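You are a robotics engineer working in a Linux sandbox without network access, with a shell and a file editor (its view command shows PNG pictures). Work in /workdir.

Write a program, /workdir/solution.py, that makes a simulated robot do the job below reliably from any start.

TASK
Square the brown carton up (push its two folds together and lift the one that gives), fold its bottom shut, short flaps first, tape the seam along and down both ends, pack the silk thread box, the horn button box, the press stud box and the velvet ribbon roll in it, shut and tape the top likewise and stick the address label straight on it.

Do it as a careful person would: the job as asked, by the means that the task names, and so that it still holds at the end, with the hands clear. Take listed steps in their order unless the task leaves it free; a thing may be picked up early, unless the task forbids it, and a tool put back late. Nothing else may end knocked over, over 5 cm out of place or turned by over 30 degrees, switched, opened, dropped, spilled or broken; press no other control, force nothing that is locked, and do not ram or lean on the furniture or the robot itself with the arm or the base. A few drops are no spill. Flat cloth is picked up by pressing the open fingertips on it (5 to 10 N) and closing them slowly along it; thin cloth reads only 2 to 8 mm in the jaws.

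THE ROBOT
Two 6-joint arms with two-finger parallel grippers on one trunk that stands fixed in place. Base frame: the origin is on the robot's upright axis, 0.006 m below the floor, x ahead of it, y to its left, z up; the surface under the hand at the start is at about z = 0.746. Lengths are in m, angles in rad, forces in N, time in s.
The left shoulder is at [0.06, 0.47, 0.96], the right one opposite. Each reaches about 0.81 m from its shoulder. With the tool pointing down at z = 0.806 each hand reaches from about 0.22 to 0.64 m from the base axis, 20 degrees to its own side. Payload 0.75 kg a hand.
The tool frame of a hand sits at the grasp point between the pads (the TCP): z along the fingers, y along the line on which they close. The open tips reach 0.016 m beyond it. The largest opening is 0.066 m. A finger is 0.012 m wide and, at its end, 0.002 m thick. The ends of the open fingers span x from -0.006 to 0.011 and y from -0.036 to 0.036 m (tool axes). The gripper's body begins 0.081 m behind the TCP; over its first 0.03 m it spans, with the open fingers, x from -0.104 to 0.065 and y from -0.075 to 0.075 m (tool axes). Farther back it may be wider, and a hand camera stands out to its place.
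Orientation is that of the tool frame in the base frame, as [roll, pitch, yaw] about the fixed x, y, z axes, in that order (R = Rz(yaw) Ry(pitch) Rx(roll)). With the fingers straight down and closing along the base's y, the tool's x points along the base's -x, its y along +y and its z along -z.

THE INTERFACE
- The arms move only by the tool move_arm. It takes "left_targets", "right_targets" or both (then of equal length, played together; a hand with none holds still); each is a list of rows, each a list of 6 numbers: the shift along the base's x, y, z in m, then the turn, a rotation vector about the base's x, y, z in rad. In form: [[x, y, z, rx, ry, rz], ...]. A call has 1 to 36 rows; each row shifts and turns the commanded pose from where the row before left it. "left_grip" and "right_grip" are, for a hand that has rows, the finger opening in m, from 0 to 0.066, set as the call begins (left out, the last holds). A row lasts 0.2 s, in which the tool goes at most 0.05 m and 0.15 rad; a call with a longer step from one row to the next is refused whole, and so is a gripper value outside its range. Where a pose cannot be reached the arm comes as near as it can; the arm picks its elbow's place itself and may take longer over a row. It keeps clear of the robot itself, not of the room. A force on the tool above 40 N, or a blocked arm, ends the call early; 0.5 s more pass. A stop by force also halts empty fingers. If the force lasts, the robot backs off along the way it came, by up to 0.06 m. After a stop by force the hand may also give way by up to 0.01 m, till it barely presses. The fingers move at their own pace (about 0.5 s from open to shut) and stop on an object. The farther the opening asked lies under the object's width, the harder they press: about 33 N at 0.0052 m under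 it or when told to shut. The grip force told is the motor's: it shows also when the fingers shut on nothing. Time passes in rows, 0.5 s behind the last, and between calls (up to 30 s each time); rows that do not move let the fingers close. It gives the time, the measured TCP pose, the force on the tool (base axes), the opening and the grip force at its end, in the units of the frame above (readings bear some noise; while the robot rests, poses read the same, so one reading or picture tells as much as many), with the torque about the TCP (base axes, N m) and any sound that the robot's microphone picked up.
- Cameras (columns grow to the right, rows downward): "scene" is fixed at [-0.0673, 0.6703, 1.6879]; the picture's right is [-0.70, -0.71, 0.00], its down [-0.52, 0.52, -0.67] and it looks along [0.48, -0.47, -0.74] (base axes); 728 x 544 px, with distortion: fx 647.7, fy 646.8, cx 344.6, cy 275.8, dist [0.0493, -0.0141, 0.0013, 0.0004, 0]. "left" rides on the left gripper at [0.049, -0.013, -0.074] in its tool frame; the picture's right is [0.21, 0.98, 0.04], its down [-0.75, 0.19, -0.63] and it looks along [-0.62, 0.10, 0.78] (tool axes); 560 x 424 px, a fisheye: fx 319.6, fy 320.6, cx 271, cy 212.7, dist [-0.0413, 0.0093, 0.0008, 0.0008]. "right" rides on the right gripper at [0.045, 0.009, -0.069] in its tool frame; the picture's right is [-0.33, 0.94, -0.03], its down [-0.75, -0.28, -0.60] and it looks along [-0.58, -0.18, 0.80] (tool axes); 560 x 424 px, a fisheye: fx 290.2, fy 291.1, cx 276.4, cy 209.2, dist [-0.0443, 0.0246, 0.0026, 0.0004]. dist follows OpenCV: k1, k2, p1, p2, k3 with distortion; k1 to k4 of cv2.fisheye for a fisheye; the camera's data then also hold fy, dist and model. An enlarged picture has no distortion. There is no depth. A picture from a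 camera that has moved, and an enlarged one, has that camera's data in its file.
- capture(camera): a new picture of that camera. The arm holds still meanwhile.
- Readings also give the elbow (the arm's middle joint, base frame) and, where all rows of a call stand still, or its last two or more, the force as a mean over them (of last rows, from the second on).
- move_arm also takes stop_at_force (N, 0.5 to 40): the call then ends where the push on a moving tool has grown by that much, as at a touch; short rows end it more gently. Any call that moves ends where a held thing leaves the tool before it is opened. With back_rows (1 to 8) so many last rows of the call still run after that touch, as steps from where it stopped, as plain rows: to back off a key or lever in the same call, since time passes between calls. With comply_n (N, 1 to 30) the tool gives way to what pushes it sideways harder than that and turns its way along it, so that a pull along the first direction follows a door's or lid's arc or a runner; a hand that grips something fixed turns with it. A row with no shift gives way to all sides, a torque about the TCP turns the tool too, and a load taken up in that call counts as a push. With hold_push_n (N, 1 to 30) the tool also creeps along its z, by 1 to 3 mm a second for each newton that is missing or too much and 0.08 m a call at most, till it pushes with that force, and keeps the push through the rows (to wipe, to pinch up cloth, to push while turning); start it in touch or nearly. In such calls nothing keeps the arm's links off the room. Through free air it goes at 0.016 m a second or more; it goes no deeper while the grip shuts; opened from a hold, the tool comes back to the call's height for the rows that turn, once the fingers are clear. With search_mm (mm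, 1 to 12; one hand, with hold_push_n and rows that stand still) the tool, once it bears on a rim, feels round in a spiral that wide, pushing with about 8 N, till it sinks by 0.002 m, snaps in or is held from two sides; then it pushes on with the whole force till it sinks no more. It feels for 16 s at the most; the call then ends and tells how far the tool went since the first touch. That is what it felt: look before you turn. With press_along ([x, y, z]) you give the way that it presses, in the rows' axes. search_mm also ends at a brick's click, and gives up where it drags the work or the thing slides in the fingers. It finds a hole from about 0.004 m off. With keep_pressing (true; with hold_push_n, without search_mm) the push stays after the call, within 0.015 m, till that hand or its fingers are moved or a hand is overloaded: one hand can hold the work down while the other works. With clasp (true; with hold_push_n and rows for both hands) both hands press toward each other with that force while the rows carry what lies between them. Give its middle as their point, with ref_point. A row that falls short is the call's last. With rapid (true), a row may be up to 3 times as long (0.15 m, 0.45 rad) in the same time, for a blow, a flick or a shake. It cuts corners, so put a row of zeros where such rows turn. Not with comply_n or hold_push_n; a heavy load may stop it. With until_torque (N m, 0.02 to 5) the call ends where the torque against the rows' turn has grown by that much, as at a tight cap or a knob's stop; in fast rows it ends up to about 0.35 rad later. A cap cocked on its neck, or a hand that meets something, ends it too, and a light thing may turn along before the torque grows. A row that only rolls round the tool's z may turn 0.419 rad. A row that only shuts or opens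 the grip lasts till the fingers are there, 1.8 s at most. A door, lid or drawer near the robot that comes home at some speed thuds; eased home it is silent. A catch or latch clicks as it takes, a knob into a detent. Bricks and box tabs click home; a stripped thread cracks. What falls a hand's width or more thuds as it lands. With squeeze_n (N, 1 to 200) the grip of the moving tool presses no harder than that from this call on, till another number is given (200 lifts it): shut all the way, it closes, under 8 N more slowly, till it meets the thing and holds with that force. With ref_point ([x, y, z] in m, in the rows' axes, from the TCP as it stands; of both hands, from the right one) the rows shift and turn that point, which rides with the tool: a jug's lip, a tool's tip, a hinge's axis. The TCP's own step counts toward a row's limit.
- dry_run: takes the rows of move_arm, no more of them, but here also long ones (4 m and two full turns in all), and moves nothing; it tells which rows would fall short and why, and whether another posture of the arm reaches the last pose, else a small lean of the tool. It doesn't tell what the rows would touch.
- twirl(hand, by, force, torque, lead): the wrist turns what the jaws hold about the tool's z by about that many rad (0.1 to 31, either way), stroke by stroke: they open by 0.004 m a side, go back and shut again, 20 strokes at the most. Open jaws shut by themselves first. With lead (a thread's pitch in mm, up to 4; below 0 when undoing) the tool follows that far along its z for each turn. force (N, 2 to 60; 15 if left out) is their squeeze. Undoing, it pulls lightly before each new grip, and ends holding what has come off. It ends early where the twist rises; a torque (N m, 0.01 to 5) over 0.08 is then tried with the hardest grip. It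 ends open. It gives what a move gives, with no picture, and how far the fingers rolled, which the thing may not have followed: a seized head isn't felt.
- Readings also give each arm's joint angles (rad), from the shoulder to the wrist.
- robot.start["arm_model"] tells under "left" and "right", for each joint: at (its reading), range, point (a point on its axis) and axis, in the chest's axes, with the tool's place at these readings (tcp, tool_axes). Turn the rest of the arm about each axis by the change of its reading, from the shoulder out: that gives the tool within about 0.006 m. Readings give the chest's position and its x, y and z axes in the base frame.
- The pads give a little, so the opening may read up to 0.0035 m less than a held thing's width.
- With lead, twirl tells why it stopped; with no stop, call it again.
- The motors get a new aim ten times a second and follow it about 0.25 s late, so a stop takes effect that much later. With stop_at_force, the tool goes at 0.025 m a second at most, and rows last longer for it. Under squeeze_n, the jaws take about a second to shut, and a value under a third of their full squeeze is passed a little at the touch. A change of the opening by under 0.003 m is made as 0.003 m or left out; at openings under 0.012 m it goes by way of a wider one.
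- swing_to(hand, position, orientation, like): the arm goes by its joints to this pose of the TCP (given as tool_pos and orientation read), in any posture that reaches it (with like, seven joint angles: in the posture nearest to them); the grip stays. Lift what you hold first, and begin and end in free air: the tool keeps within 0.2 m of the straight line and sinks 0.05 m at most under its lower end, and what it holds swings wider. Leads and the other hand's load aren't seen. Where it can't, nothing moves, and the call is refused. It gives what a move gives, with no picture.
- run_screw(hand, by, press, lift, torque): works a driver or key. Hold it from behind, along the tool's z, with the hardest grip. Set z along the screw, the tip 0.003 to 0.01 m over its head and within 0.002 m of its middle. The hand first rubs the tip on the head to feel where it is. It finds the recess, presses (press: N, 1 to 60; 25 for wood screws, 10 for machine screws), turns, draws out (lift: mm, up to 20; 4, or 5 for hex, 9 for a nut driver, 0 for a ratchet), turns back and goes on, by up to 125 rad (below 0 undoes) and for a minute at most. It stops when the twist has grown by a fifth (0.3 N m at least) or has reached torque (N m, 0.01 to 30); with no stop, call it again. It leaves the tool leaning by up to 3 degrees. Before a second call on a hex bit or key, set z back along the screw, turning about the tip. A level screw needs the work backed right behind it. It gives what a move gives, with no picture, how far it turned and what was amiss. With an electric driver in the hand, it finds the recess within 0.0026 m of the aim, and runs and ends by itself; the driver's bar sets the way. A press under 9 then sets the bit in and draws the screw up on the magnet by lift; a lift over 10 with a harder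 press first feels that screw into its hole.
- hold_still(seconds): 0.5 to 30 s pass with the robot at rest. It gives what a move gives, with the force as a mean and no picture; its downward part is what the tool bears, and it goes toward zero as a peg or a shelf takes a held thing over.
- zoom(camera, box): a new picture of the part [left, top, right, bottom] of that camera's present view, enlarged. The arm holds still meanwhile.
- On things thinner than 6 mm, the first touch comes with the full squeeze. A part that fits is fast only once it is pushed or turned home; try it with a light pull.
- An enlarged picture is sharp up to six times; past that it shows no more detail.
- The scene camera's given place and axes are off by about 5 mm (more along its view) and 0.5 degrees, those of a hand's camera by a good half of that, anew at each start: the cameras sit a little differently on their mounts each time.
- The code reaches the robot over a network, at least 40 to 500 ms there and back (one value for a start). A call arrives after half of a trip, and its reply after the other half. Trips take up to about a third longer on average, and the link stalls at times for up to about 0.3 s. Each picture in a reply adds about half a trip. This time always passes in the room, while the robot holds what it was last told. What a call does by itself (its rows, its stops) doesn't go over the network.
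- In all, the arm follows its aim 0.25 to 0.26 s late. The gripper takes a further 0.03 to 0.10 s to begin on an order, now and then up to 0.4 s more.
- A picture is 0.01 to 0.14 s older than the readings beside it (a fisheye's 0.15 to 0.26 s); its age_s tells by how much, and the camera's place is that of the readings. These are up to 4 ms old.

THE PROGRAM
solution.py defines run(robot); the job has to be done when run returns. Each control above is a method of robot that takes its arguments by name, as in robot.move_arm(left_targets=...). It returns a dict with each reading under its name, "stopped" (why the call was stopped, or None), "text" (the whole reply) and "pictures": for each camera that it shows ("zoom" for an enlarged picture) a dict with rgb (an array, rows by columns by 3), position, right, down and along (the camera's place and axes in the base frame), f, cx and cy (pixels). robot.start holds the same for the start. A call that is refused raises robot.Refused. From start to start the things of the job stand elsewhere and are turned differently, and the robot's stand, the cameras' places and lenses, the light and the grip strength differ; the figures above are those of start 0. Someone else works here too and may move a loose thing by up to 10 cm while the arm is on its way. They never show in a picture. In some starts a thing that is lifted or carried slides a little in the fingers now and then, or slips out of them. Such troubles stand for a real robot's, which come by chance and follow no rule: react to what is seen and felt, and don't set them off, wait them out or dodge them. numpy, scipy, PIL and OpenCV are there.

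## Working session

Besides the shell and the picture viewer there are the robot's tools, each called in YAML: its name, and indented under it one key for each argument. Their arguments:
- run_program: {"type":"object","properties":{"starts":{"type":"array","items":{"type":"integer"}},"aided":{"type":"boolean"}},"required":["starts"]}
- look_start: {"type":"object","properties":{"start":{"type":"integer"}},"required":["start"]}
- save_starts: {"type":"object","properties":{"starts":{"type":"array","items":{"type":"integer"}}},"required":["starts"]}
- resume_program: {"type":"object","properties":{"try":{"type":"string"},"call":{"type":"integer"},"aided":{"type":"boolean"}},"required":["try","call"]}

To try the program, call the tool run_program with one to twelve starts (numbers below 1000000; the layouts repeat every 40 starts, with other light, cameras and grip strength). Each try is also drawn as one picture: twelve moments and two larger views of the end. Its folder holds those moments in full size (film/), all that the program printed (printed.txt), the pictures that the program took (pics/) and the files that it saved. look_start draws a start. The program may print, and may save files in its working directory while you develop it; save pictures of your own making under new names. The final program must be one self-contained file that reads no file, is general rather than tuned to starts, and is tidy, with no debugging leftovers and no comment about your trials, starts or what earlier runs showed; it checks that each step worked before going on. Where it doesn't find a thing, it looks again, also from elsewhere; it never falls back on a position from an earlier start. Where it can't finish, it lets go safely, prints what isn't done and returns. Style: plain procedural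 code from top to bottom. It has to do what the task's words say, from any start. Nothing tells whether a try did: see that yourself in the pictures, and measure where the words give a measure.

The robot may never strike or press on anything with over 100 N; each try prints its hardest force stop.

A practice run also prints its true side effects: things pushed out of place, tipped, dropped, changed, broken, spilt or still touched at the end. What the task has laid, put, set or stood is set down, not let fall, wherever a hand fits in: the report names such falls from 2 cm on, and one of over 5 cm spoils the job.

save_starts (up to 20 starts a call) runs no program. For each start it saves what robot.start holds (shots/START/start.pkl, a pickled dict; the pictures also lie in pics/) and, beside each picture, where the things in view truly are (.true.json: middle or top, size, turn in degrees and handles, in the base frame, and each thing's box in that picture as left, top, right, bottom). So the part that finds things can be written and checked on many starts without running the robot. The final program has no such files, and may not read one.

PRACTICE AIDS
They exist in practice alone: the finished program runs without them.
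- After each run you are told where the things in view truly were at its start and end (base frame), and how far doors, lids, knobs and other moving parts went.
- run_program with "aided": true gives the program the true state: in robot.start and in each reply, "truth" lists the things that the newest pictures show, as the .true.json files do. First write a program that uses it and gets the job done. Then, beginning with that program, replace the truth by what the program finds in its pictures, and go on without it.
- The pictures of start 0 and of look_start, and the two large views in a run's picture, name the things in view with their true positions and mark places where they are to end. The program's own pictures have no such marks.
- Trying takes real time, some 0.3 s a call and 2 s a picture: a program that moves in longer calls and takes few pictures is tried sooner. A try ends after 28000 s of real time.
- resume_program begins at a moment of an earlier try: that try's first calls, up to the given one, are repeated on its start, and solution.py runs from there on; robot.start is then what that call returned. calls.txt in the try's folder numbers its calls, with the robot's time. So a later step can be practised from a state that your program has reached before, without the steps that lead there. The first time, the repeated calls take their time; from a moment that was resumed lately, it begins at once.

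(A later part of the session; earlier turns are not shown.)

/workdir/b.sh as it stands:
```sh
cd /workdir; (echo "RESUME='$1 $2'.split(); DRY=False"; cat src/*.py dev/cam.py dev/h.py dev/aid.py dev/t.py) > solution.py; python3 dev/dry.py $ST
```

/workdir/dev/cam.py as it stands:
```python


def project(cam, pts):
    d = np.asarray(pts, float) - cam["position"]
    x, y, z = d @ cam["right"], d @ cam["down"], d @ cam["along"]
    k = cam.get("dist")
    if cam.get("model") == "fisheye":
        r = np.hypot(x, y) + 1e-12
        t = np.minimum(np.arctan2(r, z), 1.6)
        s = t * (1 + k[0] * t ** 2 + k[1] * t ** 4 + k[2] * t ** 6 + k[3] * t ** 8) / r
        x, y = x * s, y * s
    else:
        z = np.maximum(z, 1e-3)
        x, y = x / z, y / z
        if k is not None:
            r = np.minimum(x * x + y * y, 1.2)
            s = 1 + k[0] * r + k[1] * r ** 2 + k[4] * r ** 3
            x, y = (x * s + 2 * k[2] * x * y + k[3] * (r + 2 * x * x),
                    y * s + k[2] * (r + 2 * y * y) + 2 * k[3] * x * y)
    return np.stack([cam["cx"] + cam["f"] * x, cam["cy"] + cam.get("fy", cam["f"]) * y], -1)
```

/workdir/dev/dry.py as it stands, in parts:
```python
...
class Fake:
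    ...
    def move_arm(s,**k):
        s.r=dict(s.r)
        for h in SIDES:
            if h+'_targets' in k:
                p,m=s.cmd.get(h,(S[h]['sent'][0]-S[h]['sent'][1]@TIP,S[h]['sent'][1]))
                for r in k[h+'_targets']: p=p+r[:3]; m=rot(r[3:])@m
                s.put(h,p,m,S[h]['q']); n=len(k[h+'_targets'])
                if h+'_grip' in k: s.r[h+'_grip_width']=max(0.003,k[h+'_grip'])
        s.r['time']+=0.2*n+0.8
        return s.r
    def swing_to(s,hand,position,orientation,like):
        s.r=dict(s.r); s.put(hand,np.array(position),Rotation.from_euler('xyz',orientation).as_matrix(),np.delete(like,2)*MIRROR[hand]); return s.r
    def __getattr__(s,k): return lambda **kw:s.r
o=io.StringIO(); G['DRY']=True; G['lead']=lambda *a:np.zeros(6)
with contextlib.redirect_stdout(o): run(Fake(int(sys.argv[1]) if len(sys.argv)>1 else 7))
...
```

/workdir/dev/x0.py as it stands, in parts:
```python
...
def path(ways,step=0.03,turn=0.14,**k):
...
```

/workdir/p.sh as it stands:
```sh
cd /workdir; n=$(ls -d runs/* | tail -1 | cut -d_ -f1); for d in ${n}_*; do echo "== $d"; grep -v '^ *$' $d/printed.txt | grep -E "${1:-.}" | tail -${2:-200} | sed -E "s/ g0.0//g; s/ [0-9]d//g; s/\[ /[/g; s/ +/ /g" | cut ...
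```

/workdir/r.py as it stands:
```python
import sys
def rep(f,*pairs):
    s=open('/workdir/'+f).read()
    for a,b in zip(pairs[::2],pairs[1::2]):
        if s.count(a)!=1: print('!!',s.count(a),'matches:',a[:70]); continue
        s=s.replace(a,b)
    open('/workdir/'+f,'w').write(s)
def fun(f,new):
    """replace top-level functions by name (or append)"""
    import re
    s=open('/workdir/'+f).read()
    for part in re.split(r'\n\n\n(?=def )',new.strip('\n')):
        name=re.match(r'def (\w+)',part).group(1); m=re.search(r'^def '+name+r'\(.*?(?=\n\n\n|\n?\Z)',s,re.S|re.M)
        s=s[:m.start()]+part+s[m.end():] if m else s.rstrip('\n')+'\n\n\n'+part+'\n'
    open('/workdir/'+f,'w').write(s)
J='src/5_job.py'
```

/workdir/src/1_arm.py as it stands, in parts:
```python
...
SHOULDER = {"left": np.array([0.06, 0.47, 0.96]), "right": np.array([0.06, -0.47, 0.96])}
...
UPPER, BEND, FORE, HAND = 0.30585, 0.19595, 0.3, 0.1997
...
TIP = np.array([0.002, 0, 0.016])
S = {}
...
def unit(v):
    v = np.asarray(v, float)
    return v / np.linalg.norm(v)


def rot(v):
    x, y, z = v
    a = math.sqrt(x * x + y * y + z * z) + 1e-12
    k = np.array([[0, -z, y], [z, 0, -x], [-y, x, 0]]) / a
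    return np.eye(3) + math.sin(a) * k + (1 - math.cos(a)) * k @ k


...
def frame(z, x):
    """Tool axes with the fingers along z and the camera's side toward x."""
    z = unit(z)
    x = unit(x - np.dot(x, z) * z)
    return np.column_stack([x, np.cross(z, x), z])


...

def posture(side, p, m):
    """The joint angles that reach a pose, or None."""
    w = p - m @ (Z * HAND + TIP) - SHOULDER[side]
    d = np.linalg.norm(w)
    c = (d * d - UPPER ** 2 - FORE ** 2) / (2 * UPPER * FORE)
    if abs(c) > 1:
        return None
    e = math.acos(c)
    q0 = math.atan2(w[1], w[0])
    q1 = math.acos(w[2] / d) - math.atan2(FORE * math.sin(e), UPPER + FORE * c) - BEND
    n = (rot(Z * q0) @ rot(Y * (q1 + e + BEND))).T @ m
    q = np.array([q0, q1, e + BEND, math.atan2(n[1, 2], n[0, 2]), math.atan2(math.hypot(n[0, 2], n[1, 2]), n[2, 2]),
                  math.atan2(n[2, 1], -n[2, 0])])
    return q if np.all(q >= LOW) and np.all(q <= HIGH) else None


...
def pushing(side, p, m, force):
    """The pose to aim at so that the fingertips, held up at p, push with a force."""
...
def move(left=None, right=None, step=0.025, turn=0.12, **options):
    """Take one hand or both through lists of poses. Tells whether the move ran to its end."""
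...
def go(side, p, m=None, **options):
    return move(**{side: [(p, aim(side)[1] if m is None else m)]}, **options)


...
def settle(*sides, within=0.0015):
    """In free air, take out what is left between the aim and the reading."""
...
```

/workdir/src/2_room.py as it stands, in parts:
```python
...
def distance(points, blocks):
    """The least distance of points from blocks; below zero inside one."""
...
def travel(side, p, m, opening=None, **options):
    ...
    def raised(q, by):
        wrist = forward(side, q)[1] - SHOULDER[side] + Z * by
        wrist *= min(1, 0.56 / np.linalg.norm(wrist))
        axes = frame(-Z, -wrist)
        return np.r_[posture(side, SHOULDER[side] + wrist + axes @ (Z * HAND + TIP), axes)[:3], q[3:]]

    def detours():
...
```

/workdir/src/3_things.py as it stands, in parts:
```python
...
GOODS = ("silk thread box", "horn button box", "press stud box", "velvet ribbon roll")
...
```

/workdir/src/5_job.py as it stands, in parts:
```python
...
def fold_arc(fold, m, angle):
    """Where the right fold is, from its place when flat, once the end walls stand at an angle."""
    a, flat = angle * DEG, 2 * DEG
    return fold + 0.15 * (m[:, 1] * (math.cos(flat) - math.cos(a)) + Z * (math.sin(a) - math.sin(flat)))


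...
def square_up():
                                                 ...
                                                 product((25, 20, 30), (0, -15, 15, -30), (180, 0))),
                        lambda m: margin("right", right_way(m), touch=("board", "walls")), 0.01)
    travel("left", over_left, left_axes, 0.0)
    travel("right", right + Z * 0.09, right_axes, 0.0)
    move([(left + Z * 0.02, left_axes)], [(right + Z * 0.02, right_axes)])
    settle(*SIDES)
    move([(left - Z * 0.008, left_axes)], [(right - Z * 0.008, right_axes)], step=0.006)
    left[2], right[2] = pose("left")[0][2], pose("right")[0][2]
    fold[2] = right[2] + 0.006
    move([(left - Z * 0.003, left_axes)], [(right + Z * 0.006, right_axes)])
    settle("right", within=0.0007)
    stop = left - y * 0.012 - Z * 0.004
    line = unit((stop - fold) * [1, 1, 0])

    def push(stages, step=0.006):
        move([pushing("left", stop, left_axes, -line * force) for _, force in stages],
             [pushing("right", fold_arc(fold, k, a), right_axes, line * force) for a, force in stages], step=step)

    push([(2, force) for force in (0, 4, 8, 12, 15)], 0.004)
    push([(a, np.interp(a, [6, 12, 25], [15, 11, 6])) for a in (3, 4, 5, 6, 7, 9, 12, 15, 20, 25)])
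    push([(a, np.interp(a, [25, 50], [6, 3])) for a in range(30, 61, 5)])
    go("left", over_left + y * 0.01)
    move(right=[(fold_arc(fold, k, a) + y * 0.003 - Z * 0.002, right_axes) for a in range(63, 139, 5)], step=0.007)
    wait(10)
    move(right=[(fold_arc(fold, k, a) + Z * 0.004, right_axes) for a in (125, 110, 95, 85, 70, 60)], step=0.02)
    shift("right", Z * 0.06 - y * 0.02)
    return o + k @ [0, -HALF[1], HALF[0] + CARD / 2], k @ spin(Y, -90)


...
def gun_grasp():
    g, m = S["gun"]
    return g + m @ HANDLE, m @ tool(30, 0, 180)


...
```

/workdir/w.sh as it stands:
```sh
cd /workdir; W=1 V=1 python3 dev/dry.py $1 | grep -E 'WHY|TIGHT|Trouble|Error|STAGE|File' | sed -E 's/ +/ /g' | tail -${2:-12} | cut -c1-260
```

View /workdir/start0/pics/000_scene.png

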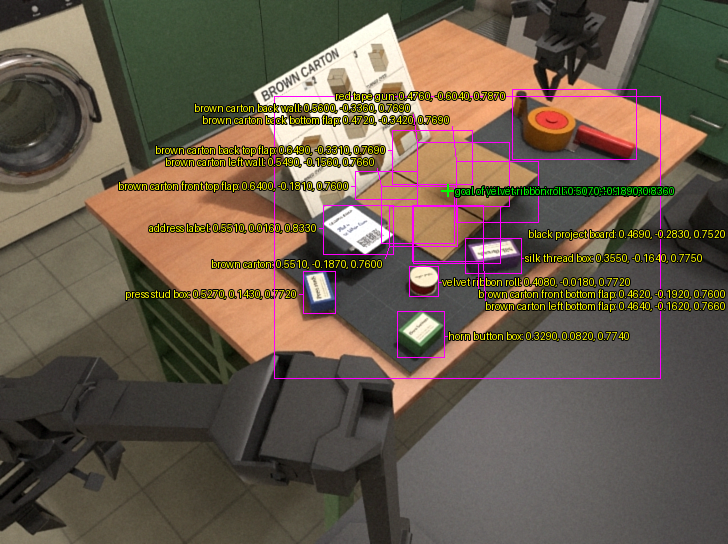

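```bash
cd /workdir && cat > /tmp/e.py <<'E'
import sys; sys.path.insert(0,'/workdir')
from r import *
rep('src/1_arm.py','''def posture(side, p, m):
    """The joint angles that reach a pose, or None."""
    w = p - m @ (Z * HAND + TIP) - SHOULDER[side]
    d = np.linalg.norm(w)
    c = (d * d - UPPER ** 2 - FORE ** 2) / (2 * UPPER * FORE)
    if abs(c) > 1:
        return None
    e = math.acos(c)
    q0 = math.atan2(w[1], w[0])
    q1 = math.acos(w[2] / d) - math.atan2(FORE * math.sin(e), UPPER + FORE * c) - BEND
    n = (rot(Z * q0) @ rot(Y * (q1 + e + BEND))).T @ m
    q = np.array([q0, q1, e + BEND, math.atan2(n[1, 2], n[0, 2]), math.atan2(math.hypot(n[0, 2], n[1, 2]), n[2, 2]),
''','''def arm_angles(wrist):
    """The first three joint angles for the wrist at a place, counted from the shoulder."""
    d = np.linalg.norm(wrist)
    e = math.acos((d * d - UPPER ** 2 - FORE ** 2) / (2 * UPPER * FORE))
    lift = math.acos(wrist[2] / d) - math.atan2(FORE * math.sin(e), UPPER + FORE * math.cos(e))
    return math.atan2(wrist[1], wrist[0]), lift - BEND, e + BEND


def posture(side, p, m):
    """The joint angles that reach a pose, or None."""
    wrist = p - m @ (Z * HAND + TIP) - SHOULDER[side]
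    if not 0.05 < np.linalg.norm(wrist) < UPPER + FORE:
        return None
    q0, q1, q2 = arm_angles(wrist)
    n = (rot(Z * q0) @ rot(Y * (q1 + q2))).T @ m
    q = np.array([q0, q1, q2, math.atan2(n[1, 2], n[0, 2]), math.atan2(math.hypot(n[0, 2], n[1, 2]), n[2, 2]),
''')
rep('src/2_room.py','''        wrist *= min(1, 0.56 / np.linalg.norm(wrist))
        axes = frame(-Z, -wrist)
        return np.r_[posture(side, SHOULDER[side] + wrist + axes @ (Z * HAND + TIP), axes)[:3], q[3:]]
''','''        return np.r_[arm_angles(wrist * min(1, 0.56 / np.linalg.norm(wrist))), q[3:]]
''')
E
python3 /tmp/e.py; ST=9 sh b.sh; sh w.sh 9 14
```

```text
49 L[ 300 420 1000] e[0 0 0] 0d F[1 0 1] g3.0   
STAGE tape1 at 49
50 R[ 398 -495 849] e[0 0 0] 0d F[0 0 0] g50.0   
51 R[ 398 -495 809] e[0 0 0] 0d F[0 0 0] g50.0   
52 R[ 398 -495 759] e[0 0 0] 0d F[0 0 0] g50.0   
53 R[ 398 -495 759] e[0 0 0] 0d F[0 0 0] g3.0   
Traceback (most recent call last):
  File "/workdir/solution.py", line 1185, in run
  File "/workdir/solution.py", line 1319, in main
  File "/workdir/solution.py", line 1283, in staged
  File "/workdir/solution.py", line 1091, in job
  File "/workdir/solution.py", line 871, in tape
  File "/workdir/solution.py", line 834, in take_gun
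Trouble: the tape gun's handle was missed

END 53 155
STAGE room at 2
STAGE square at 2
STAGE stand at 16
STAGE fold1 at 24
 TIGHT fold the short flaps: 14 (3s)
 TIGHT fold the long flaps: 11 (1s)
STAGE tape1 at 49
 File "/workdir/solution.py", line 1185, in run
 File "/workdir/solution.py", line 1319, in main
 File "/workdir/solution.py", line 1283, in staged
 File "/workdir/solution.py", line 1091, in job
 File "/workdir/solution.py", line 871, in tape
 File "/workdir/solution.py", line 834, in take_gun
Trouble: the tape gun's handle was missed
```

```bash
cd /workdir && cat > /tmp/e.py <<'E'
import sys; sys.path.insert(0,'/workdir')
from r import *
rep('dev/dry.py','''                if h+'_grip' in k: s.r[h+'_grip_width']=max(0.003,k[h+'_grip'])
''','''                if h+'_grip' in k:
                    w=0.003; tip=p+m@TIP
                    if 'gun' in S and np.linalg.norm(tip-gun_grasp()[0])<0.01: w=0.0216
                    for g in GOODS:
                        if g in S.get('room',{}) and distance(tip[None],S['room'][g])<0: w=2*S['room'][g][0][2][1]
                    s.r[h+'_grip_width']=max(w,k[h+'_grip'])
''')
E
python3 /tmp/e.py; ST=9 sh b.sh; sh w.sh 9 14
```

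```text
END 307 898
 WHY r z[ 0.11 -0.14 -0.98] (-0.2,1.5,0.1) (-0.2,1.2,0.1) (-0.2,1.1,0.2) short flaps:4 short flaps:4
STAGE horn at 144
STAGE press at 164
 TIGHT pack the press stud box: 4 (1s)
 WHY r z[-0.11 0.14 -0.98] (0.2,1.4,0.1) (0.2,1.2,0.0) short flaps:9 short flaps:4 short flaps:4
STAGE velvet at 185
 TIGHT move the left hand: -9 (1s)
 TIGHT pack the velvet ribbon roll: 5 (1s)
 WHY r z[-0.03 -0.24 -0.97] q5=-2.95:5 q5=-2.92:8 q5=-2.89:11 short flaps:10 short flaps:10
STAGE fold2 at 207
 TIGHT fold the long flaps: 8 (1s)
STAGE tape2 at 232
STAGE label at 286
STAGE end at 307
```

run_program:
  starts: [9]
  aided: true

```text
start 9: the program ran to its end; ended at 66 s after 23 calls; force stops 0; side effects: none; picture: runs/060_start9/film.png
truly, at the start (base frame, m): brown carton middle [0.449, -0.078, 0.745], turned -93.0 degrees; silk thread box middle [0.343, 0.147, 0.76], turned -145.0 degrees; brown carton inside top [0.405, -0.076, 0.821], turned -93.0 degrees; horn button box middle [0.376, 0.245, 0.759], turned 87.0 degrees; press stud box middle [0.566, 0.259, 0.757], turned 161.0 degrees; velvet ribbon roll middle [0.427, 0.128, 0.757], turned 50.0 degrees; address label middle [0.535, 0.143, 0.818], turned -93.0 degrees; label feeder middle [0.561, 0.142, 0.78], turned -93.0 degrees; brown carton front bottom flap middle [0.361, -0.074, 0.745], turned to 0.0 degrees (shut 90.0, open 0.0); brown carton left bottom flap middle [0.366, -0.044, 0.751], turned to 0.0 degrees (shut 90.0, open 0.0); brown carton back bottom flap middle [0.353, -0.223, 0.754], turned to 0.0 degrees (shut 90.0, open 0.0); brown carton left wall middle [0.451, -0.048, 0.751], turned to 2.0 degrees (shut 90.0, open 0.0); brown carton right bottom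 flap middle [0.356, -0.254, 0.747], turned to -0.0 degrees (shut 90.0, open 0.0); black project board middle [0.441, -0.153, 0.737], turned -93.0 degrees; brown carton back wall middle [0.442, -0.228, 0.754], turned to 178.0 degrees (shut 90.0, open 0.0); brown carton right wall middle [0.44, -0.258, 0.747], turned to 2.0 degrees (shut 90.0, open 0.0)
truly, at the end (base frame, m): brown carton middle [0.444, -0.095, 0.745], turned -91.0 degrees; silk thread box middle [0.343, 0.147, 0.76], turned -145.0 degrees; brown carton inside top [0.399, -0.094, 0.821], turned -91.0 degrees; horn button box middle [0.376, 0.245, 0.759], turned 87.0 degrees; press stud box middle [0.566, 0.259, 0.757], turned 161.0 degrees; velvet ribbon roll middle [0.427, 0.128, 0.757], turned 50.0 degrees; address label middle [0.535, 0.143, 0.818], turned -93.0 degrees; brown carton back wall middle [0.441, -0.244, 0.754], turned to 178.0 degrees (shut 90.0, open 0.0); brown carton back bottom flap middle [0.353, -0.243, 0.754], turned to 0.0 degrees (shut 90.0, open 0.0); brown carton right wall middle [0.441, -0.275, 0.747], turned to 2.0 degrees (shut 90.0, open 0.0); brown carton right bottom flap middle [0.356, -0.273, 0.747], turned to 0.0 degrees (shut 90.0, open 0.0); brown carton right top flap middle [0.526, -0.276, 0.747], turned to 0.0 degrees (shut 90.0, open 0.0); brown carton back top flap middle [0.53, -0.246, 0.754], turned to 0.0 degrees (shut 90.0, open 0.0); black project board middle [0.441, -0.153, 0.737], turned -93.0 degrees; red tape gun middle [0.434, -0.474, 0.772], turned 7.0 degrees; brown carton front bottom flap middle [0.355, -0.093, 0.745], turned to 0.0 degrees (shut 90.0, open 0.0)
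truly, parts that move: brown carton front bottom flap turns from 90 (shut) to 0 (open) degrees: 0 at the start, 0 to 0 on the way, 0 at the end; brown carton left bottom flap turns from 90 (shut) to 0 (open) degrees: 0 at the start, 0 to 0 on the way, 0 at the end; brown carton back bottom flap turns from 90 (shut) to 0 (open) degrees: 0 at the start, 0 to 0 on the way, 0 at the end; brown carton left wall turns from 90 (shut) to 0 (open) degrees: 2 at the start, 2 to 2 on the way, 2 at the end; brown carton right bottom flap turns from 90 (shut) to 0 (open) degrees: -0 at the start, -0 to -0 on the way, 0 at the end; brown carton back wall turns from 90 (shut) to 0 (open) degrees: 178 at the start, 178 to 178 on the way, 178 at the end; brown carton right wall turns from 90 (shut) to 0 (open) degrees: 2 at the start, 2 to 2 on the way, 2 at the end; brown carton left top flap turns from 90 (shut) to 0 (open) degrees: 0 at the start, 0 to 0 on the way, 0 at the end
```

```bash
cd /workdir && sh p.sh . 150
```

```text
== runs/060_start9
STAGE survey at 0
1 L[415 263 982] e[0 0 0] F[0 0 2] g65.9 | W2.0 c[449,-78,745] y-93 t0 
2 R[331 -119 1022] e[0 0 -2] F[0 0 1] g65.9 
STAGE room at 2
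STAGE square at 2
3 L[417 71 834] e[0 2 1] F[2 -1 4] 
4 R[398 -349 832] e[2 0 -1] F[7 1 -3] 
5 L[418 42 766] e[2 -3 3] F[-2 3 2] R[397 -350 762] e[1 -2 -1] F[1 1 4] 
6 L[411 46 759] e[-4 1 -4] F[1 -1 2] R[391 -348 761] e[-5 0 -2] F[-2 0 -2] 
7 L[418 45 765] e[2 0 2] F[-3 2 0] R[394 -348 762] e[-1 1 -1] F[-1 -1 -5] 
8 L[415 44 763] e[0 -1 0] F[6 -6 -3] 
9 L[419 43 747] e[3 -2 12] F[-7 7 12] R[401 -347 743] e[6 1 8] F[-9 -3 18] 
10 L[419 43 747] e[3 -2 3] F[5 -6 -4] R[396 -349 750] e[1 0 1] F[6 0 -6] 
11 R[394 -348 750] e[-2 1 1] F[-2 0 2] 
12 R[399 -349 751] e[4 0 2] F[-6 0 3] 
13 R[395 -348 748] e[0 0 -1] F[1 1 2] 
14 L[419 26 753] e[13 16 -2] F[2 13 -2] R[397 -328 751] e[5 -7 -2] F[-3 -11 3] | W2.0 c[451,-82,748] y-93 t2 
15 L[409 25 747] e[-2 2 -1] F[2 -3 6] R[396 -317 807] e[1 -1 -2] F[-1 0 -6] | W2.0 c[444,-95,745] y-91 t0 
16 L[411 27 747] e[-3 -1 1] F[-4 0 8] R[400 -258 875] e[1 0 0] F[0 0 -6] 
17 L[418 83 831] e[0 4 -2] F[6 -7 -4] 
18 R[410 -73 843] e[0 0 1] F[-6 -6 2] 
20 R[400 -261 878] e[1 1 0] F[8 3 -1] 
21 R[400 -282 938] e[1 -1 0] F[-1 1 -5] 
22 L[300 420 998] e[0 0 -2] F[6 -3 1] 
STAGE stand at 22
 lying off [-7. -90. -72.] 
Traceback (most recent call last):
 File "solution.py", line 1185, in run
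 File "solution.py", line 1319, in main
 File "solution.py", line 1283, in staged
 File "solution.py", line 1087, in job
 File "solution.py", line 705, in stand_up
 File "solution.py", line 1312, in choose
 File "solution.py", line 1287, in choose
 File "solution.py", line 350, in choose
<run_path>.Trouble: there is no room to stand the carton up
END 23 66
```

View /workdir/runs/060_start9/film.png

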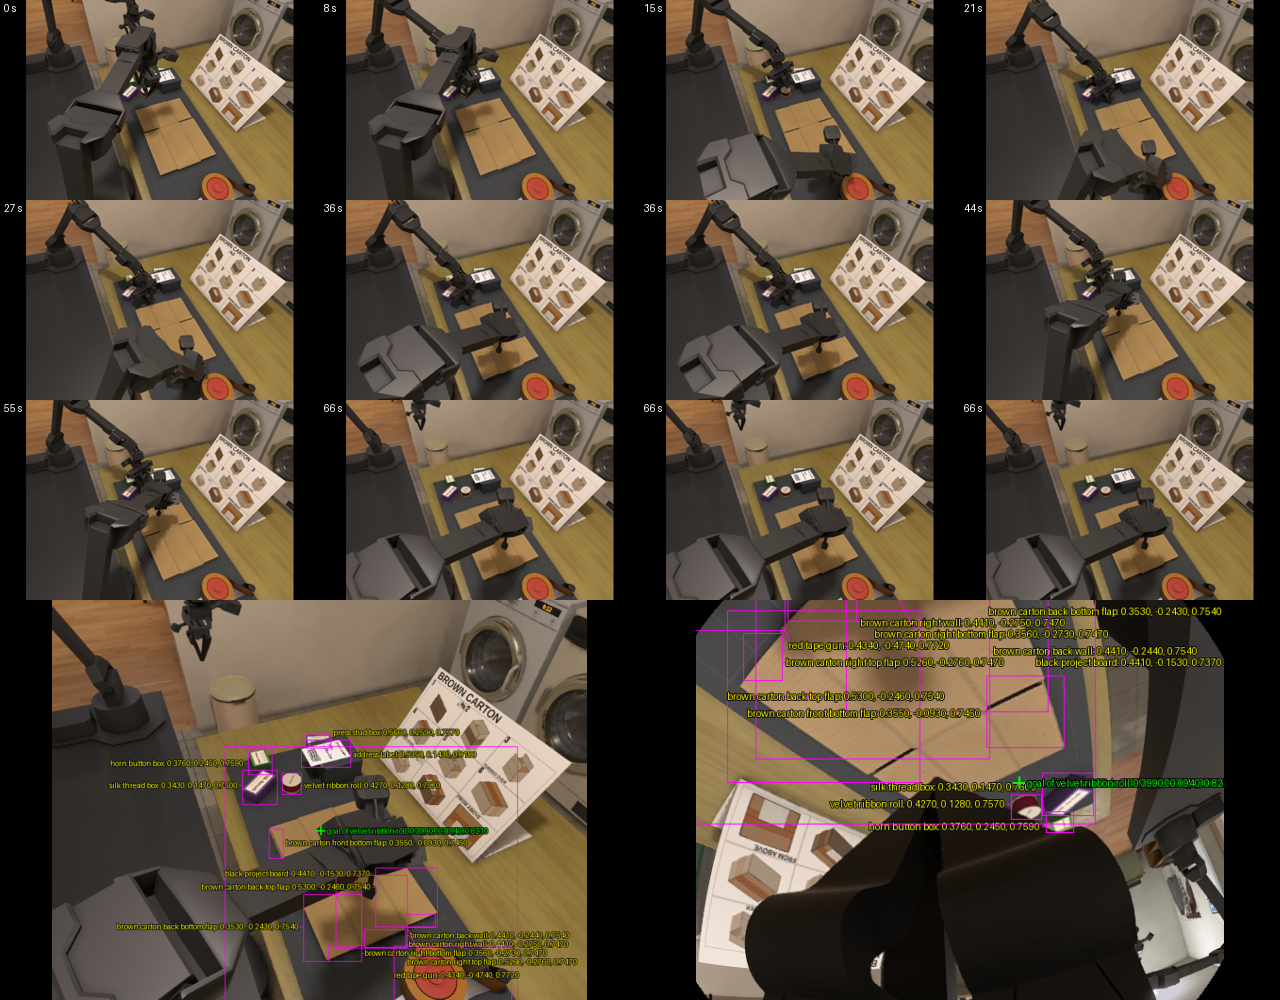

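```bash
cd /workdir && cat p.sh; ls runs | head -70 | tr '\n' ' '; for r in runs/033* runs/034*; do echo == $r; grep -v '^ *$' $r/printed.txt | head -40 | cut -c1-220; done
```

```text
cd /workdir; n=$(ls -d runs/* | tail -1 | cut -d_ -f1); for d in ${n}_*; do echo "== $d"; grep -v '^ *$' $d/printed.txt | grep -E "${1:-.}" | tail -${2:-200} | sed -E "s/ g0.0//g; s/ [0-9]d//g; s/\[ /[/g; s/ +/ /g" | cut -c1-200; done
002_start4 003_start14 004_start4 005_start2 005_start6 005_start8 006_start2 007_start2 008_start2 008_start7 008_start9 009_start10 009_start2 009_start7 009_start9 010_start7 011_start7 012_start7 013_start10 013_start2 013_start7 014_start7 015_start7 016_start7 017_start7 018_start7 019_start7 020_start1 020_start6 020_start9 021_start7 022_start7 023_start7 024_start7 025_start2 025_start7 026_start2 027_start7 028_start7 029_start7 030_start7 031_start7 032_start1 032_start16 032_start2 032_start9 033_start10 033_start7 033_start9 034_start9 035_start9 036_start9 037_start9 038_start9 039_start9 040_start9 041_start9 042_start9 043_start9 044_start9 045_start9 046_start9 047_start9 048_start9 049_start9 050_start9 051_start9 052_start9 053_start9 054_start9 == runs/033_start10
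1 L[446 3 851] e[0 1 8] 1d F[-10 9 0] g15.0   | W2.0 c[470,-119,745] y-91 t0 
2 R[ 438 -392 846] e[-2 -1 3] 1d F[4 0 0] g15.4   
3 L[447 4 770] e[1 1 7] 1d F[ 2 -2 2] g15.0 R[ 440 -393 772] e[ 0 -1 9] 1d F[2 0 3] g15.4   
4 L[448 1 765] e[ 2 -2 2] 0d F[-8 8 2] g15.0 R[ 442 -392 764] e[3 0 1] 1d F[-6 1 2] g15.4   
5 L[445 4 759] e[-2 2 -4] 1d F[ 7 -8 -2] g15.0 R[ 437 -390 762] e[-2 1 -1] 0d F[2 1 1] g15.4   
6 L[448 1 767] e[ 1 -1 4] 1d F[ 0 0 -4] g15.0 R[ 442 -392 764] e[ 2 -1 1] 0d F[-6 1 2] g15.4   
7 L[450 1 744] e[ 3 -2 9] 1d F[-9 9 6] g15.0 R[ 446 -393 745] e[ 7 -1 10] 1d F[-8 -3 20] g14.1   
   0.000524448934450028 0.0023202064962343227 
8 L[450 2 746] e[ 3 -1 5] 1d F[ 8 -8 -6] g15.0 R[ 439 -394 751] e[ 0 -2 0] 0d F[ 6 0 -5] g15.4   
9 R[ 439 -391 752] e[-1 0 1] 0d F[ 3 -1 -4] g15.4   
10 R[ 440 -390 751] e[0 1 0] 0d F[2 0 3] g15.4   
11 R[ 442 -392 753] e[2 0 2] 0d F[-6 1 2] g15.4   
12 L[451 -8 747] e[12 8 8] 1d F[-11 21 10] g15.7 R[ 446 -384 752] e[ 6 -13 1] 2d F[ -2 -13 3] g15.4   | W2.0 c[471,-118,745] y-91 t0 
13 L[451 -8 747] e[20 16 8] 2d F[-9 26 15] g15.7 R[ 446 -384 751] e[ 6 -24 0] 2d F[ -5 -22 2] g15.4   
14 L[434 -26 747] e[ 2 -2 8] 1d F[-9 10 5] g15.0 R[ 442 -359 767] e[2 0 3] 1d F[ 3 1 -5] g15.4   | W2.0 c[463,-133,745] y-86 t0 
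15 L[438 -24 748] e[ 2 -3 8] 1d F[ 0 -2 1] g15.0 R[ 442 -363 780] e[ 2 -1 3] 0d F[ 2 0 -5] g15.4   
16 L[435 -26 747] e[ 4 -1 8] 1d F[-8 9 5] g15.0 R[ 446 -359 760] e[5 1 6] 1d F[ 0 -1 3] g15.4   
17 L[448 2 745] e[1 0 4] 1d F[ 11 -10 -5] g15.0 R[ 440 -393 757] e[ 1 -1 4] 1d F[1 1 2] g15.4   
18 R[ 442 -392 754] e[ 2 -1 1] 0d F[-8 0 3] g15.4   | W2.0 c[463,-133,747] y-86 t1 
19 R[ 437 -390 753] e[-3 1 -1] 1d F[ 2 -2 4] g15.4   | W2.0 c[466,-131,749] y-88 t2 
20 R[ 442 -392 755] e[ 2 -1 1] 0d F[-6 0 2] g15.4   | W2.0 c[464,-131,747] y-87 t1 
21 L[442 -16 745] e[2 0 6] 1d F[-8 11 2] g15.0 R[ 444 -370 755] e[4 0 2] 1d F[-2 -2 3] g15.4   | W2.0 c[465,-130,748] y-87 t2 
22 L[434 -23 744] e[3 1 5] 1d F[-6 11 3] g15.0 R[ 444 -362 755] e[ 3 -2 1] 1d F[-2 -2 4] g15.4   | W2.0 c[462,-136,749] y-85 t2 
23 L[433 -24 744] e[ 1 -1 5] 1d F[-5 6 2] g15.0 R[ 444 -359 769] e[3 1 2] 1d F[ 4 0 -5] g15.4   | W2.0 c[462,-137,749] y-85 t2 
24 L[437 -22 745] e[ 1 -1 5] 1d F[0 0 0] g15.0 R[ 444 -362 783] e[4 0 4] 1d F[ 3 1 -5] g15.4   | W2.0 c[462,-137,745] y-85 t0 
25 L[433 -24 745] e[2 0 5] 1d F[-8 10 2] g15.0 R[ 445 -359 761] e[5 0 5] 1d F[1 0 2] g15.4   
26 L[449 1 746] e[ 3 -1 5] 1d F[10 -9 -5] g15.0 R[ 442 -391 755] e[2 0 5] 1d F[0 1 2] g15.4   | W2.0 c[462,-138,748] y-85 t2 
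27 R[ 442 -392 753] e[2 0 4] 1d F[-7 0 10] g15.0   | W2.0 c[462,-138,749] y-85 t2 
28 R[ 442 -392 753] e[2 0 3] 0d F[-7 -1 14] g14.7   
29 R[ 442 -392 752] e[ 2 -1 3] 1d F[ 1 -4 23] g14.7   
30 L[446 -16 747] e[6 1 7] 2d F[1 3 2] g15.0 R[ 443 -381 753] e[ 3 -11 3] 2d F[ -3 -15 26] g14.7   | W2.0 c[462,-129,749] y-85 t2 
31 L[446 -15 746] e[15 10 6] 2d F[ 1 10 4] g14.7 R[ 446 -374 754] e[ 5 -15 4] 2d F[ -6 -15 22] g14.7   | W2.0 c[464,-128,749] y-85 t2 
32 L[435 -25 746] e[ 3 -1 7] 1d F[-3 3 3] g15.0 R[ 437 -360 759] e[-3 0 -4] 1d F[ 6 1 -5] g15.4   | W2.0 c[477,-139,746] y-89 t0 
33 L[438 -23 747] e[ 2 -2 8] 1d F[ 0 -1 1] g15.0 R[ 437 -363 771] e[-3 -1 -4] 1d F[ 6 1 -6] g15.4   | W2.0 c[477,-139,745] y-89 t0 
34 L[434 -25 747] e[ 3 -1 7] 1d F[-7 9 4] g15.0 R[ 438 -360 754] e[-2 0 2] 1d F[-5 -4 11] g15.0   | W2.0 c[477,-139,749] y-89 t2 
35 L[448 2 747] e[1 0 6] 1d F[ 11 -10 -5] g15.0 R[ 436 -391 755] e[-4 1 -1] 1d F[ 5 1 -4] g15.4   | W2.0 c[472,-169,749] y-88 t2 
36 R[ 441 -393 757] e[ 2 -2 1] 0d F[-6 0 2] g15.4   | W2.0 c[470,-169,747] y-87 t1 
37 R[ 441 -391 755] e[1 0 0] 0d F[-3 -1 4] g15.4   | W2.0 c[470,-169,748] y-87 t2 
38 R[ 439 -390 755] e[-1 1 -1] 0d F[6 0 0] g15.4   | W2.0 c[471,-169,749] y-88 t2 
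39 L[442 -18 747] e[ 3 -1 7] 1d F[-8 8 3] g15.0 R[ 438 -373 755] e[-2 -2 -1] 1d F[ 3 -3 2] g15.4   | W2.0 c[469,-152,749] y-88 t2 
== runs/033_start7
1 L[451 19 862] e[1 0 9] 1d F[-8 7 0] g0.0   | W2.0 c[463,-104,755] y-96 t0 
2 R[ 410 -373 863] e[ 2 0 10] 1d F[ 7 0 -2] g0.0   
3 L[450 21 781] e[0 1 8] 1d F[ 2 -2 3] g0.0 R[ 409 -373 783] e[ 0 0 10] 2d F[2 0 3] g0.0   
4 L[451 18 774] e[ 2 -1 1] 1d F[-7 8 2] g0.0 R[ 410 -373 773] e[2 0 0] 0d F[-5 0 2] g0.0   
5 L[448 21 771] e[-2 2 -2] 1d F[0 0 1] g0.0 R[ 408 -372 773] e[0 1 0] 0d F[1 1 3] g0.0   
6 L[453 20 775] e[3 1 2] 0d F[-6 6 2] g0.0   
7 L[454 16 754] e[ 4 -3 9] 1d F[-7 7 5] g0.0 R[ 410 -372 756] e[ 1 1 11] 1d F[-15 -4 26] g0.0   
   0.0013420059800526296 0.0025936625266740343 
8 L[453 18 755] e[ 4 -1 4] 1d F[ 3 -3 -5] g0.0 R[ 408 -373 763] e[-1 -1 1] 0d F[ 4 0 -5] g0.0   | W2.0 c[463,-104,755] y-95 t0 
9 R[ 409 -372 764] e[0 1 2] 0d F[-5 0 3] g0.0   
10 R[ 410 -372 761] e[1 1 0] 0d F[-4 1 2] g0.0   
11 R[ 408 -374 760] e[ 0 -1 -1] 1d F[ 4 0 -3] g0.0   
12 L[454 10 755] e[12 9 4] 1d F[-4 13 6] g0.0 R[ 413 -363 760] e[ 2 -11 -1] 1d F[ -5 -12 4] g0.0   | W2.0 c[464,-103,755] y-97 t0 
13 L[455 11 754] e[22 19 4] 2d F[-3 20 10] g0.0 R[ 415 -361 759] e[ 4 -20 -2] 2d F[ -8 -21 4] g0.0   | W2.0 c[466,-102,755] y-97 t0 
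14 L[455 11 754] e[22 18 4] 2d F[-1 17 10] g0.0 R[ 415 -359 772] e[ 3 -19 -2] 2d F[ -3 -18 -6] g0.0   | W7.0 c[466,-102,755] y-97 t0 
15 L[455 11 754] e[18 15 4] 2d F[6 8 7] g0.0 R[ 415 -357 787] e[ 4 -14 0] 2d F[ -2 -11 -5] g0.0   | W12.2 c[467,-102,755] y-96 t0 
16 L[454 10 754] e[12 9 4] 2d F[-3 11 4] g0.0 R[ 416 -346 822] e[ 4 -7 2] 1d F[-2 -7 -5] g0.0   | W26.1 c[465,-103,756] y-96 t0 
17 L[453 9 755] e[9 7 4] 1d F[-4 8 1] g0.0 R[ 417 -325 857] e[ 3 -5 5] 1d F[ 0 -4 -4] g0.0   | W41.0 c[464,-104,757] y-96 t1 
18 L[453 9 755] e[8 5 4] 1d F[-3 6 0] g0.0 R[ 420 -285 893] e[ 2 -3 6] 1d F[ 1 -2 -4] g0.0   | W60.5 c[464,-106,758] y-96 t1 
END 19 36
== runs/033_start9
1 L[434 44 852] e[ 3 -1 9] 1d F[-7 7 0] g0.0   | W2.0 c[449,-78,745] y-93 t0 
2 R[ 409 -349 854] e[-1 0 11] 1d F[ 8 1 -2] g0.0   
3 L[431 43 772] e[ 0 -1 9] 1d F[ 2 -1 3] g0.0 R[ 411 -351 774] e[ 1 -2 11] 1d F[1 0 3] g0.0   
4 L[432 43 764] e[ 1 -1 1] 0d F[ 2 -2 3] g0.0 R[ 411 -349 763] e[0 0 0] 0d F[-5 0 3] g0.0   
5 L[430 45 761] e[-1 1 -2] 0d F[-2 1 2] g0.0   
6 L[432 43 764] e[ 1 -1 1] 0d F[-8 7 3] g0.0   
7 L[436 41 745] e[ 6 -4 10] 2d F[ 1 -1 5] g0.0 R[ 413 -349 742] e[3 1 7] 1d F[-6 -2 16] g0.0   
   0.0020689461983399715 -0.001414179689791406 
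8 L[432 45 745] e[1 1 3] 1d F[ 8 -7 -5] g0.0 R[ 410 -351 748] e[ 0 -2 1] 1d F[ 5 1 -5] g0.0   
9 R[ 411 -349 750] e[1 0 2] 0d F[-1 1 2] g0.0   
10 R[ 409 -349 747] e[-1 0 0] 0d F[-6 0 2] g0.0   
11 R[ 409 -349 747] e[-1 0 0] 0d F[-6 0 2] g0.0   
12 L[433 34 745] e[10 8 4] 1d F[2 6 5] g0.0 R[ 413 -335 746] e[ 1 -6 -2] 1d F[ -6 -10 4] g0.0   | W2.0 c[451,-75,745] y-94 t0 
13 L[433 33 745] e[18 16 4] 2d F[-1 16 12] g0.0 R[ 417 -334 745] e[ 5 -16 -3] 2d F[ -6 -19 5] g0.0   | W2.0 c[454,-75,745] y-92 t0 
14 L[433 33 745] e[18 16 4] 2d F[ 1 14 12] g0.0 R[ 419 -333 760] e[ 7 -16 -1] 2d F[ 5 -14 -5] g0.0   | W7.7 c[454,-75,745] y-92 t0 
15 L[433 34 745] e[13 13 4] 1d F[-6 16 6] g0.0 R[ 415 -331 772] e[ 4 -11 -1] 2d F[ 5 -10 -5] g0.0   | W12.1 c[452,-74,745] y-93 t0 
16 L[434 36 745] e[10 10 4] 1d F[0 8 2] g0.0 R[ 416 -325 807] e[ 4 -9 1] 1d F[ -1 -10 -5] g0.0   | W13.1 c[453,-73,755] y-93 t5 
17 L[434 35 745] e[9 8 4] 1d F[-2 7 1] g0.0 R[ 416 -300 842] e[ 3 -4 4] 1d F[ 0 -4 -5] g0.0   | W37.6 c[454,-74,749] y-93 t2 
18 L[434 35 745] e[7 6 4] 1d F[1 2 1] g0.0 R[ 417 -260 877] e[ 2 -2 5] 1d F[ 0 -2 -4] g0.0   | W58.5 c[453,-75,749] y-93 t2 
END 19 31
== runs/034_start9
20 R[ 419 -237 887] e[ 3 -2 6] 1d F[-8 -5 0] g0.0   | W69.1 c[453,-76,749] y-93 t1 
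21 L[431 63 841] e[3 5 0] 1d F[ 9 -7 -4] g0.0   | W72.4 c[444,-40,803] y-96 t23 
22 R[ 419 -186 897] e[ 0 -2 6] 1d F[-6 -6 1] g0.0   | W95.4 c[446,-37,798] y-96 t24 
23 R[ 426 -140 890] e[ 4 -6 9] 2d F[ -9 -14 4] g0.0   | W115.1 c[462,-31,798] y-93 t31 
24 R[ 439 -101 890] e[ 15 -12 34] 3d F[-15 -28 23] g0.0   | W135.0 c[473,-30,811] y-94 t39 
25 R[ 442 -101 891] e[0 0 0] 0d F[ 0 -1 4] g0.0 stopped in row 2 (right hand): the force on the tool passed its limit at 40 N (the readings are from after the stop); the commanded pose is now the measured one  | W134.9 c
27 R[ 413 -258 888] e[-2 3 12] 1d F[ 8 3 -2] g0.0   heard: thud | W85.2 c[462,-28,745] y-101 t0 
   0 47.6 
28 R[435 -75 868] e[10 -1 27] 3d F[ -6 -13 15] g0.0   | W135.0 c[453,-113,754] y-97 t5 
30 R[ 415 -261 887] e[ 0 1 11] 1d F[ 8 2 -2] g0.0   | W92.4 c[446,-118,745] y-97 t0 
   10 69.1 
31 R[ 412 -289 938] e[-1 3 12] 1d F[ 0 2 -5] g0.0   
END 31 70
```

```bash
cd /workdir && cat > /tmp/e.py <<'E'
import sys; sys.path.insert(0,'/workdir')
from r import *
rep(J,'''    fold[2] = right[2] + 0.006
    move([(left - Z * 0.003, left_axes)], [(right + Z * 0.006, right_axes)])
    settle("right", within=0.0007)
    stop = left - y * 0.012 - Z * 0.004
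    line = unit((stop - fold) * [1, 1, 0])

    def push(stages, step=0.006):
        move([pushing("left", stop, left_axes, -line * force) for _, force in stages],
             [pushing("right", fold_arc(fold, k, a), right_axes, line * force) for a, force in stages], step=step)

    push([(2, force) for force in (0, 4, 8, 12, 15)], 0.004)
    push([(a, np.interp(a, [6, 12, 25], [15, 11, 6])) for a in (3, 4, 5, 6, 7, 9, 12, 15, 20, 25)])
    push([(a, np.interp(a, [25, 50], [6, 3])) for a in range(30, 61, 5)])
    go("left", over_left + y * 0.01)
    move(right=[(fold_arc(fold, k, a) + y * 0.003 - Z * 0.002, right_axes) for a in range(63, 139, 5)], step=0.007)
''','''    fold[2] = right[2] + 0.002
    move([(left - Z * 0.003, left_axes)], [(right + Z * 0.002, right_axes)])
    stop = left - y * 0.012 - Z * 0.004
    line = unit((stop - fold) * [1, 1, 0])

    def level(side, p, m, force):
        return np.r_[pushing(side, p, m, force)[0][:2], p[2]], m

    def push(stages, step=0.006):
        move([level("left", stop, left_axes, -line * force) for _, force in stages],
             [level("right", fold_arc(fold, k, a), right_axes, line * force) for a, force in stages], step=step)

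    push([(2, force) for force in (0, 4, 8, 12, 16, 19)], 0.004)
    push([(a, np.interp(a, [6, 12, 25], [19, 14, 8])) for a in (3, 4, 5, 6, 7, 9, 12, 15, 20, 25)])
    push([(a, np.interp(a, [25, 50], [8, 4])) for a in range(30, 61, 5)])
    go("left", over_left + y * 0.01)
    move(right=[(fold_arc(fold, k, a) + y * 0.003 + Z * 0.002, right_axes) for a in range(63, 139, 5)], step=0.007)
''','''fold_arc(fold, k, a) + Z * 0.004, right_axes) for a in (125''','''fold_arc(fold, k, a) + Z * 0.008, right_axes) for a in (125''')
E
python3 /tmp/e.py; ST=9 sh b.sh
```

```text
END 307 899
```

run_program:
  starts: [9]
  aided: true

```text
start 9: the program ran to its end; ended at 457 s after 173 calls; force stops 2, the hardest at 41 N; side effects: swap threads is still touched; picture: runs/061_start9/film.png
truly, at the start (base frame, m): brown carton middle [0.449, -0.078, 0.745], turned -93.0 degrees; silk thread box middle [0.343, 0.147, 0.76], turned -145.0 degrees; brown carton inside top [0.405, -0.076, 0.821], turned -93.0 degrees; horn button box middle [0.376, 0.245, 0.759], turned 87.0 degrees; press stud box middle [0.566, 0.259, 0.757], turned 161.0 degrees; velvet ribbon roll middle [0.427, 0.128, 0.757], turned 50.0 degrees; address label middle [0.535, 0.143, 0.818], turned -93.0 degrees; label feeder middle [0.561, 0.142, 0.78], turned -93.0 degrees; brown carton front bottom flap middle [0.361, -0.074, 0.745], turned to 0.0 degrees (shut 90.0, open 0.0); brown carton left bottom flap middle [0.366, -0.044, 0.751], turned to 0.0 degrees (shut 90.0, open 0.0); brown carton back bottom flap middle [0.353, -0.223, 0.754], turned to 0.0 degrees (shut 90.0, open 0.0); brown carton left wall middle [0.451, -0.048, 0.751], turned to 2.0 degrees (shut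 90.0, open 0.0); brown carton right bottom flap middle [0.356, -0.254, 0.747], turned to -0.0 degrees (shut 90.0, open 0.0); black project board middle [0.441, -0.153, 0.737], turned -93.0 degrees; brown carton back wall middle [0.442, -0.228, 0.754], turned to 178.0 degrees (shut 90.0, open 0.0); brown carton right wall middle [0.44, -0.258, 0.747], turned to 2.0 degrees (shut 90.0, open 0.0)
truly, at the end (base frame, m): brown carton middle [0.264, -0.119, 0.869], turned -85.0 degrees; silk thread box middle [0.342, 0.147, 0.811], turned -145.0 degrees; brown carton inside top [0.34, -0.112, 0.914], turned -85.0 degrees; horn button box middle [0.376, 0.244, 0.759], turned 87.0 degrees; press stud box middle [0.567, 0.259, 0.757], turned 161.0 degrees; velvet ribbon roll middle [0.427, 0.128, 0.757], turned 50.0 degrees; address label middle [0.535, 0.143, 0.818], turned -93.0 degrees; brown carton front bottom flap middle [0.264, -0.119, 0.958], turned to -0.7 degrees (shut 90.0, open 0.0); brown carton left bottom flap middle [0.336, -0.041, 0.917], turned to 88.7 degrees (shut 90.0, open 0.0); brown carton left wall middle [0.331, -0.003, 0.869], turned to 92.1 degrees (shut 90.0, open 0.0); brown carton back bottom flap middle [0.386, -0.102, 0.943], turned to 52.5 degrees (shut 90.0, open 0.0); brown carton left top flap middle [0.331, -0.003, 0.784], turned to 0.6 degrees (shut 90.0, open 0.0); brown carton right bottom flap middle [0.345, -0.178, 0.919], turned to 85.5 degrees (shut 90.0, open 0.0); label feeder middle [0.561, 0.141, 0.78], turned -93.0 degrees; brown carton back wall middle [0.416, -0.1, 0.869], turned to 87.9 degrees (shut 90.0, open 0.0); brown carton right wall middle [0.35, -0.216, 0.869], turned to 92.1 degrees (shut 90.0, open 0.0)
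truly, parts that move: brown carton front bottom flap turns from 90 (shut) to 0 (open) degrees: 0 at the start, -15.1 to 12.3 on the way, -0.7 at the end; brown carton left bottom flap turns from 90 (shut) to 0 (open) degrees: 0 at the start, 0 to 136.4 on the way, 88.7 at the end; brown carton back bottom flap turns from 90 (shut) to 0 (open) degrees: 0 at the start, -5.9 to 90.4 on the way, 52.5 at the end; brown carton left wall turns from 90 (shut) to 0 (open) degrees: 2 at the start, 2 to 135 on the way, 92.1 at the end; brown carton right bottom flap turns from 90 (shut) to 0 (open) degrees: -0 at the start, -0 to 131.2 on the way, 85.5 at the end; brown carton back wall turns from 90 (shut) to 0 (open) degrees: 178 at the start, 45 to 178 on the way, 87.9 at the end; brown carton right wall turns from 90 (shut) to 0 (open) degrees: 2 at the start, 2 to 135 on the way, 92.1 at the end; brown carton left top flap turns from 90 (shut) to 0 (open) degrees: 0 at the start, -0.9 to 0.6 on the way, 0.6 at the end
```

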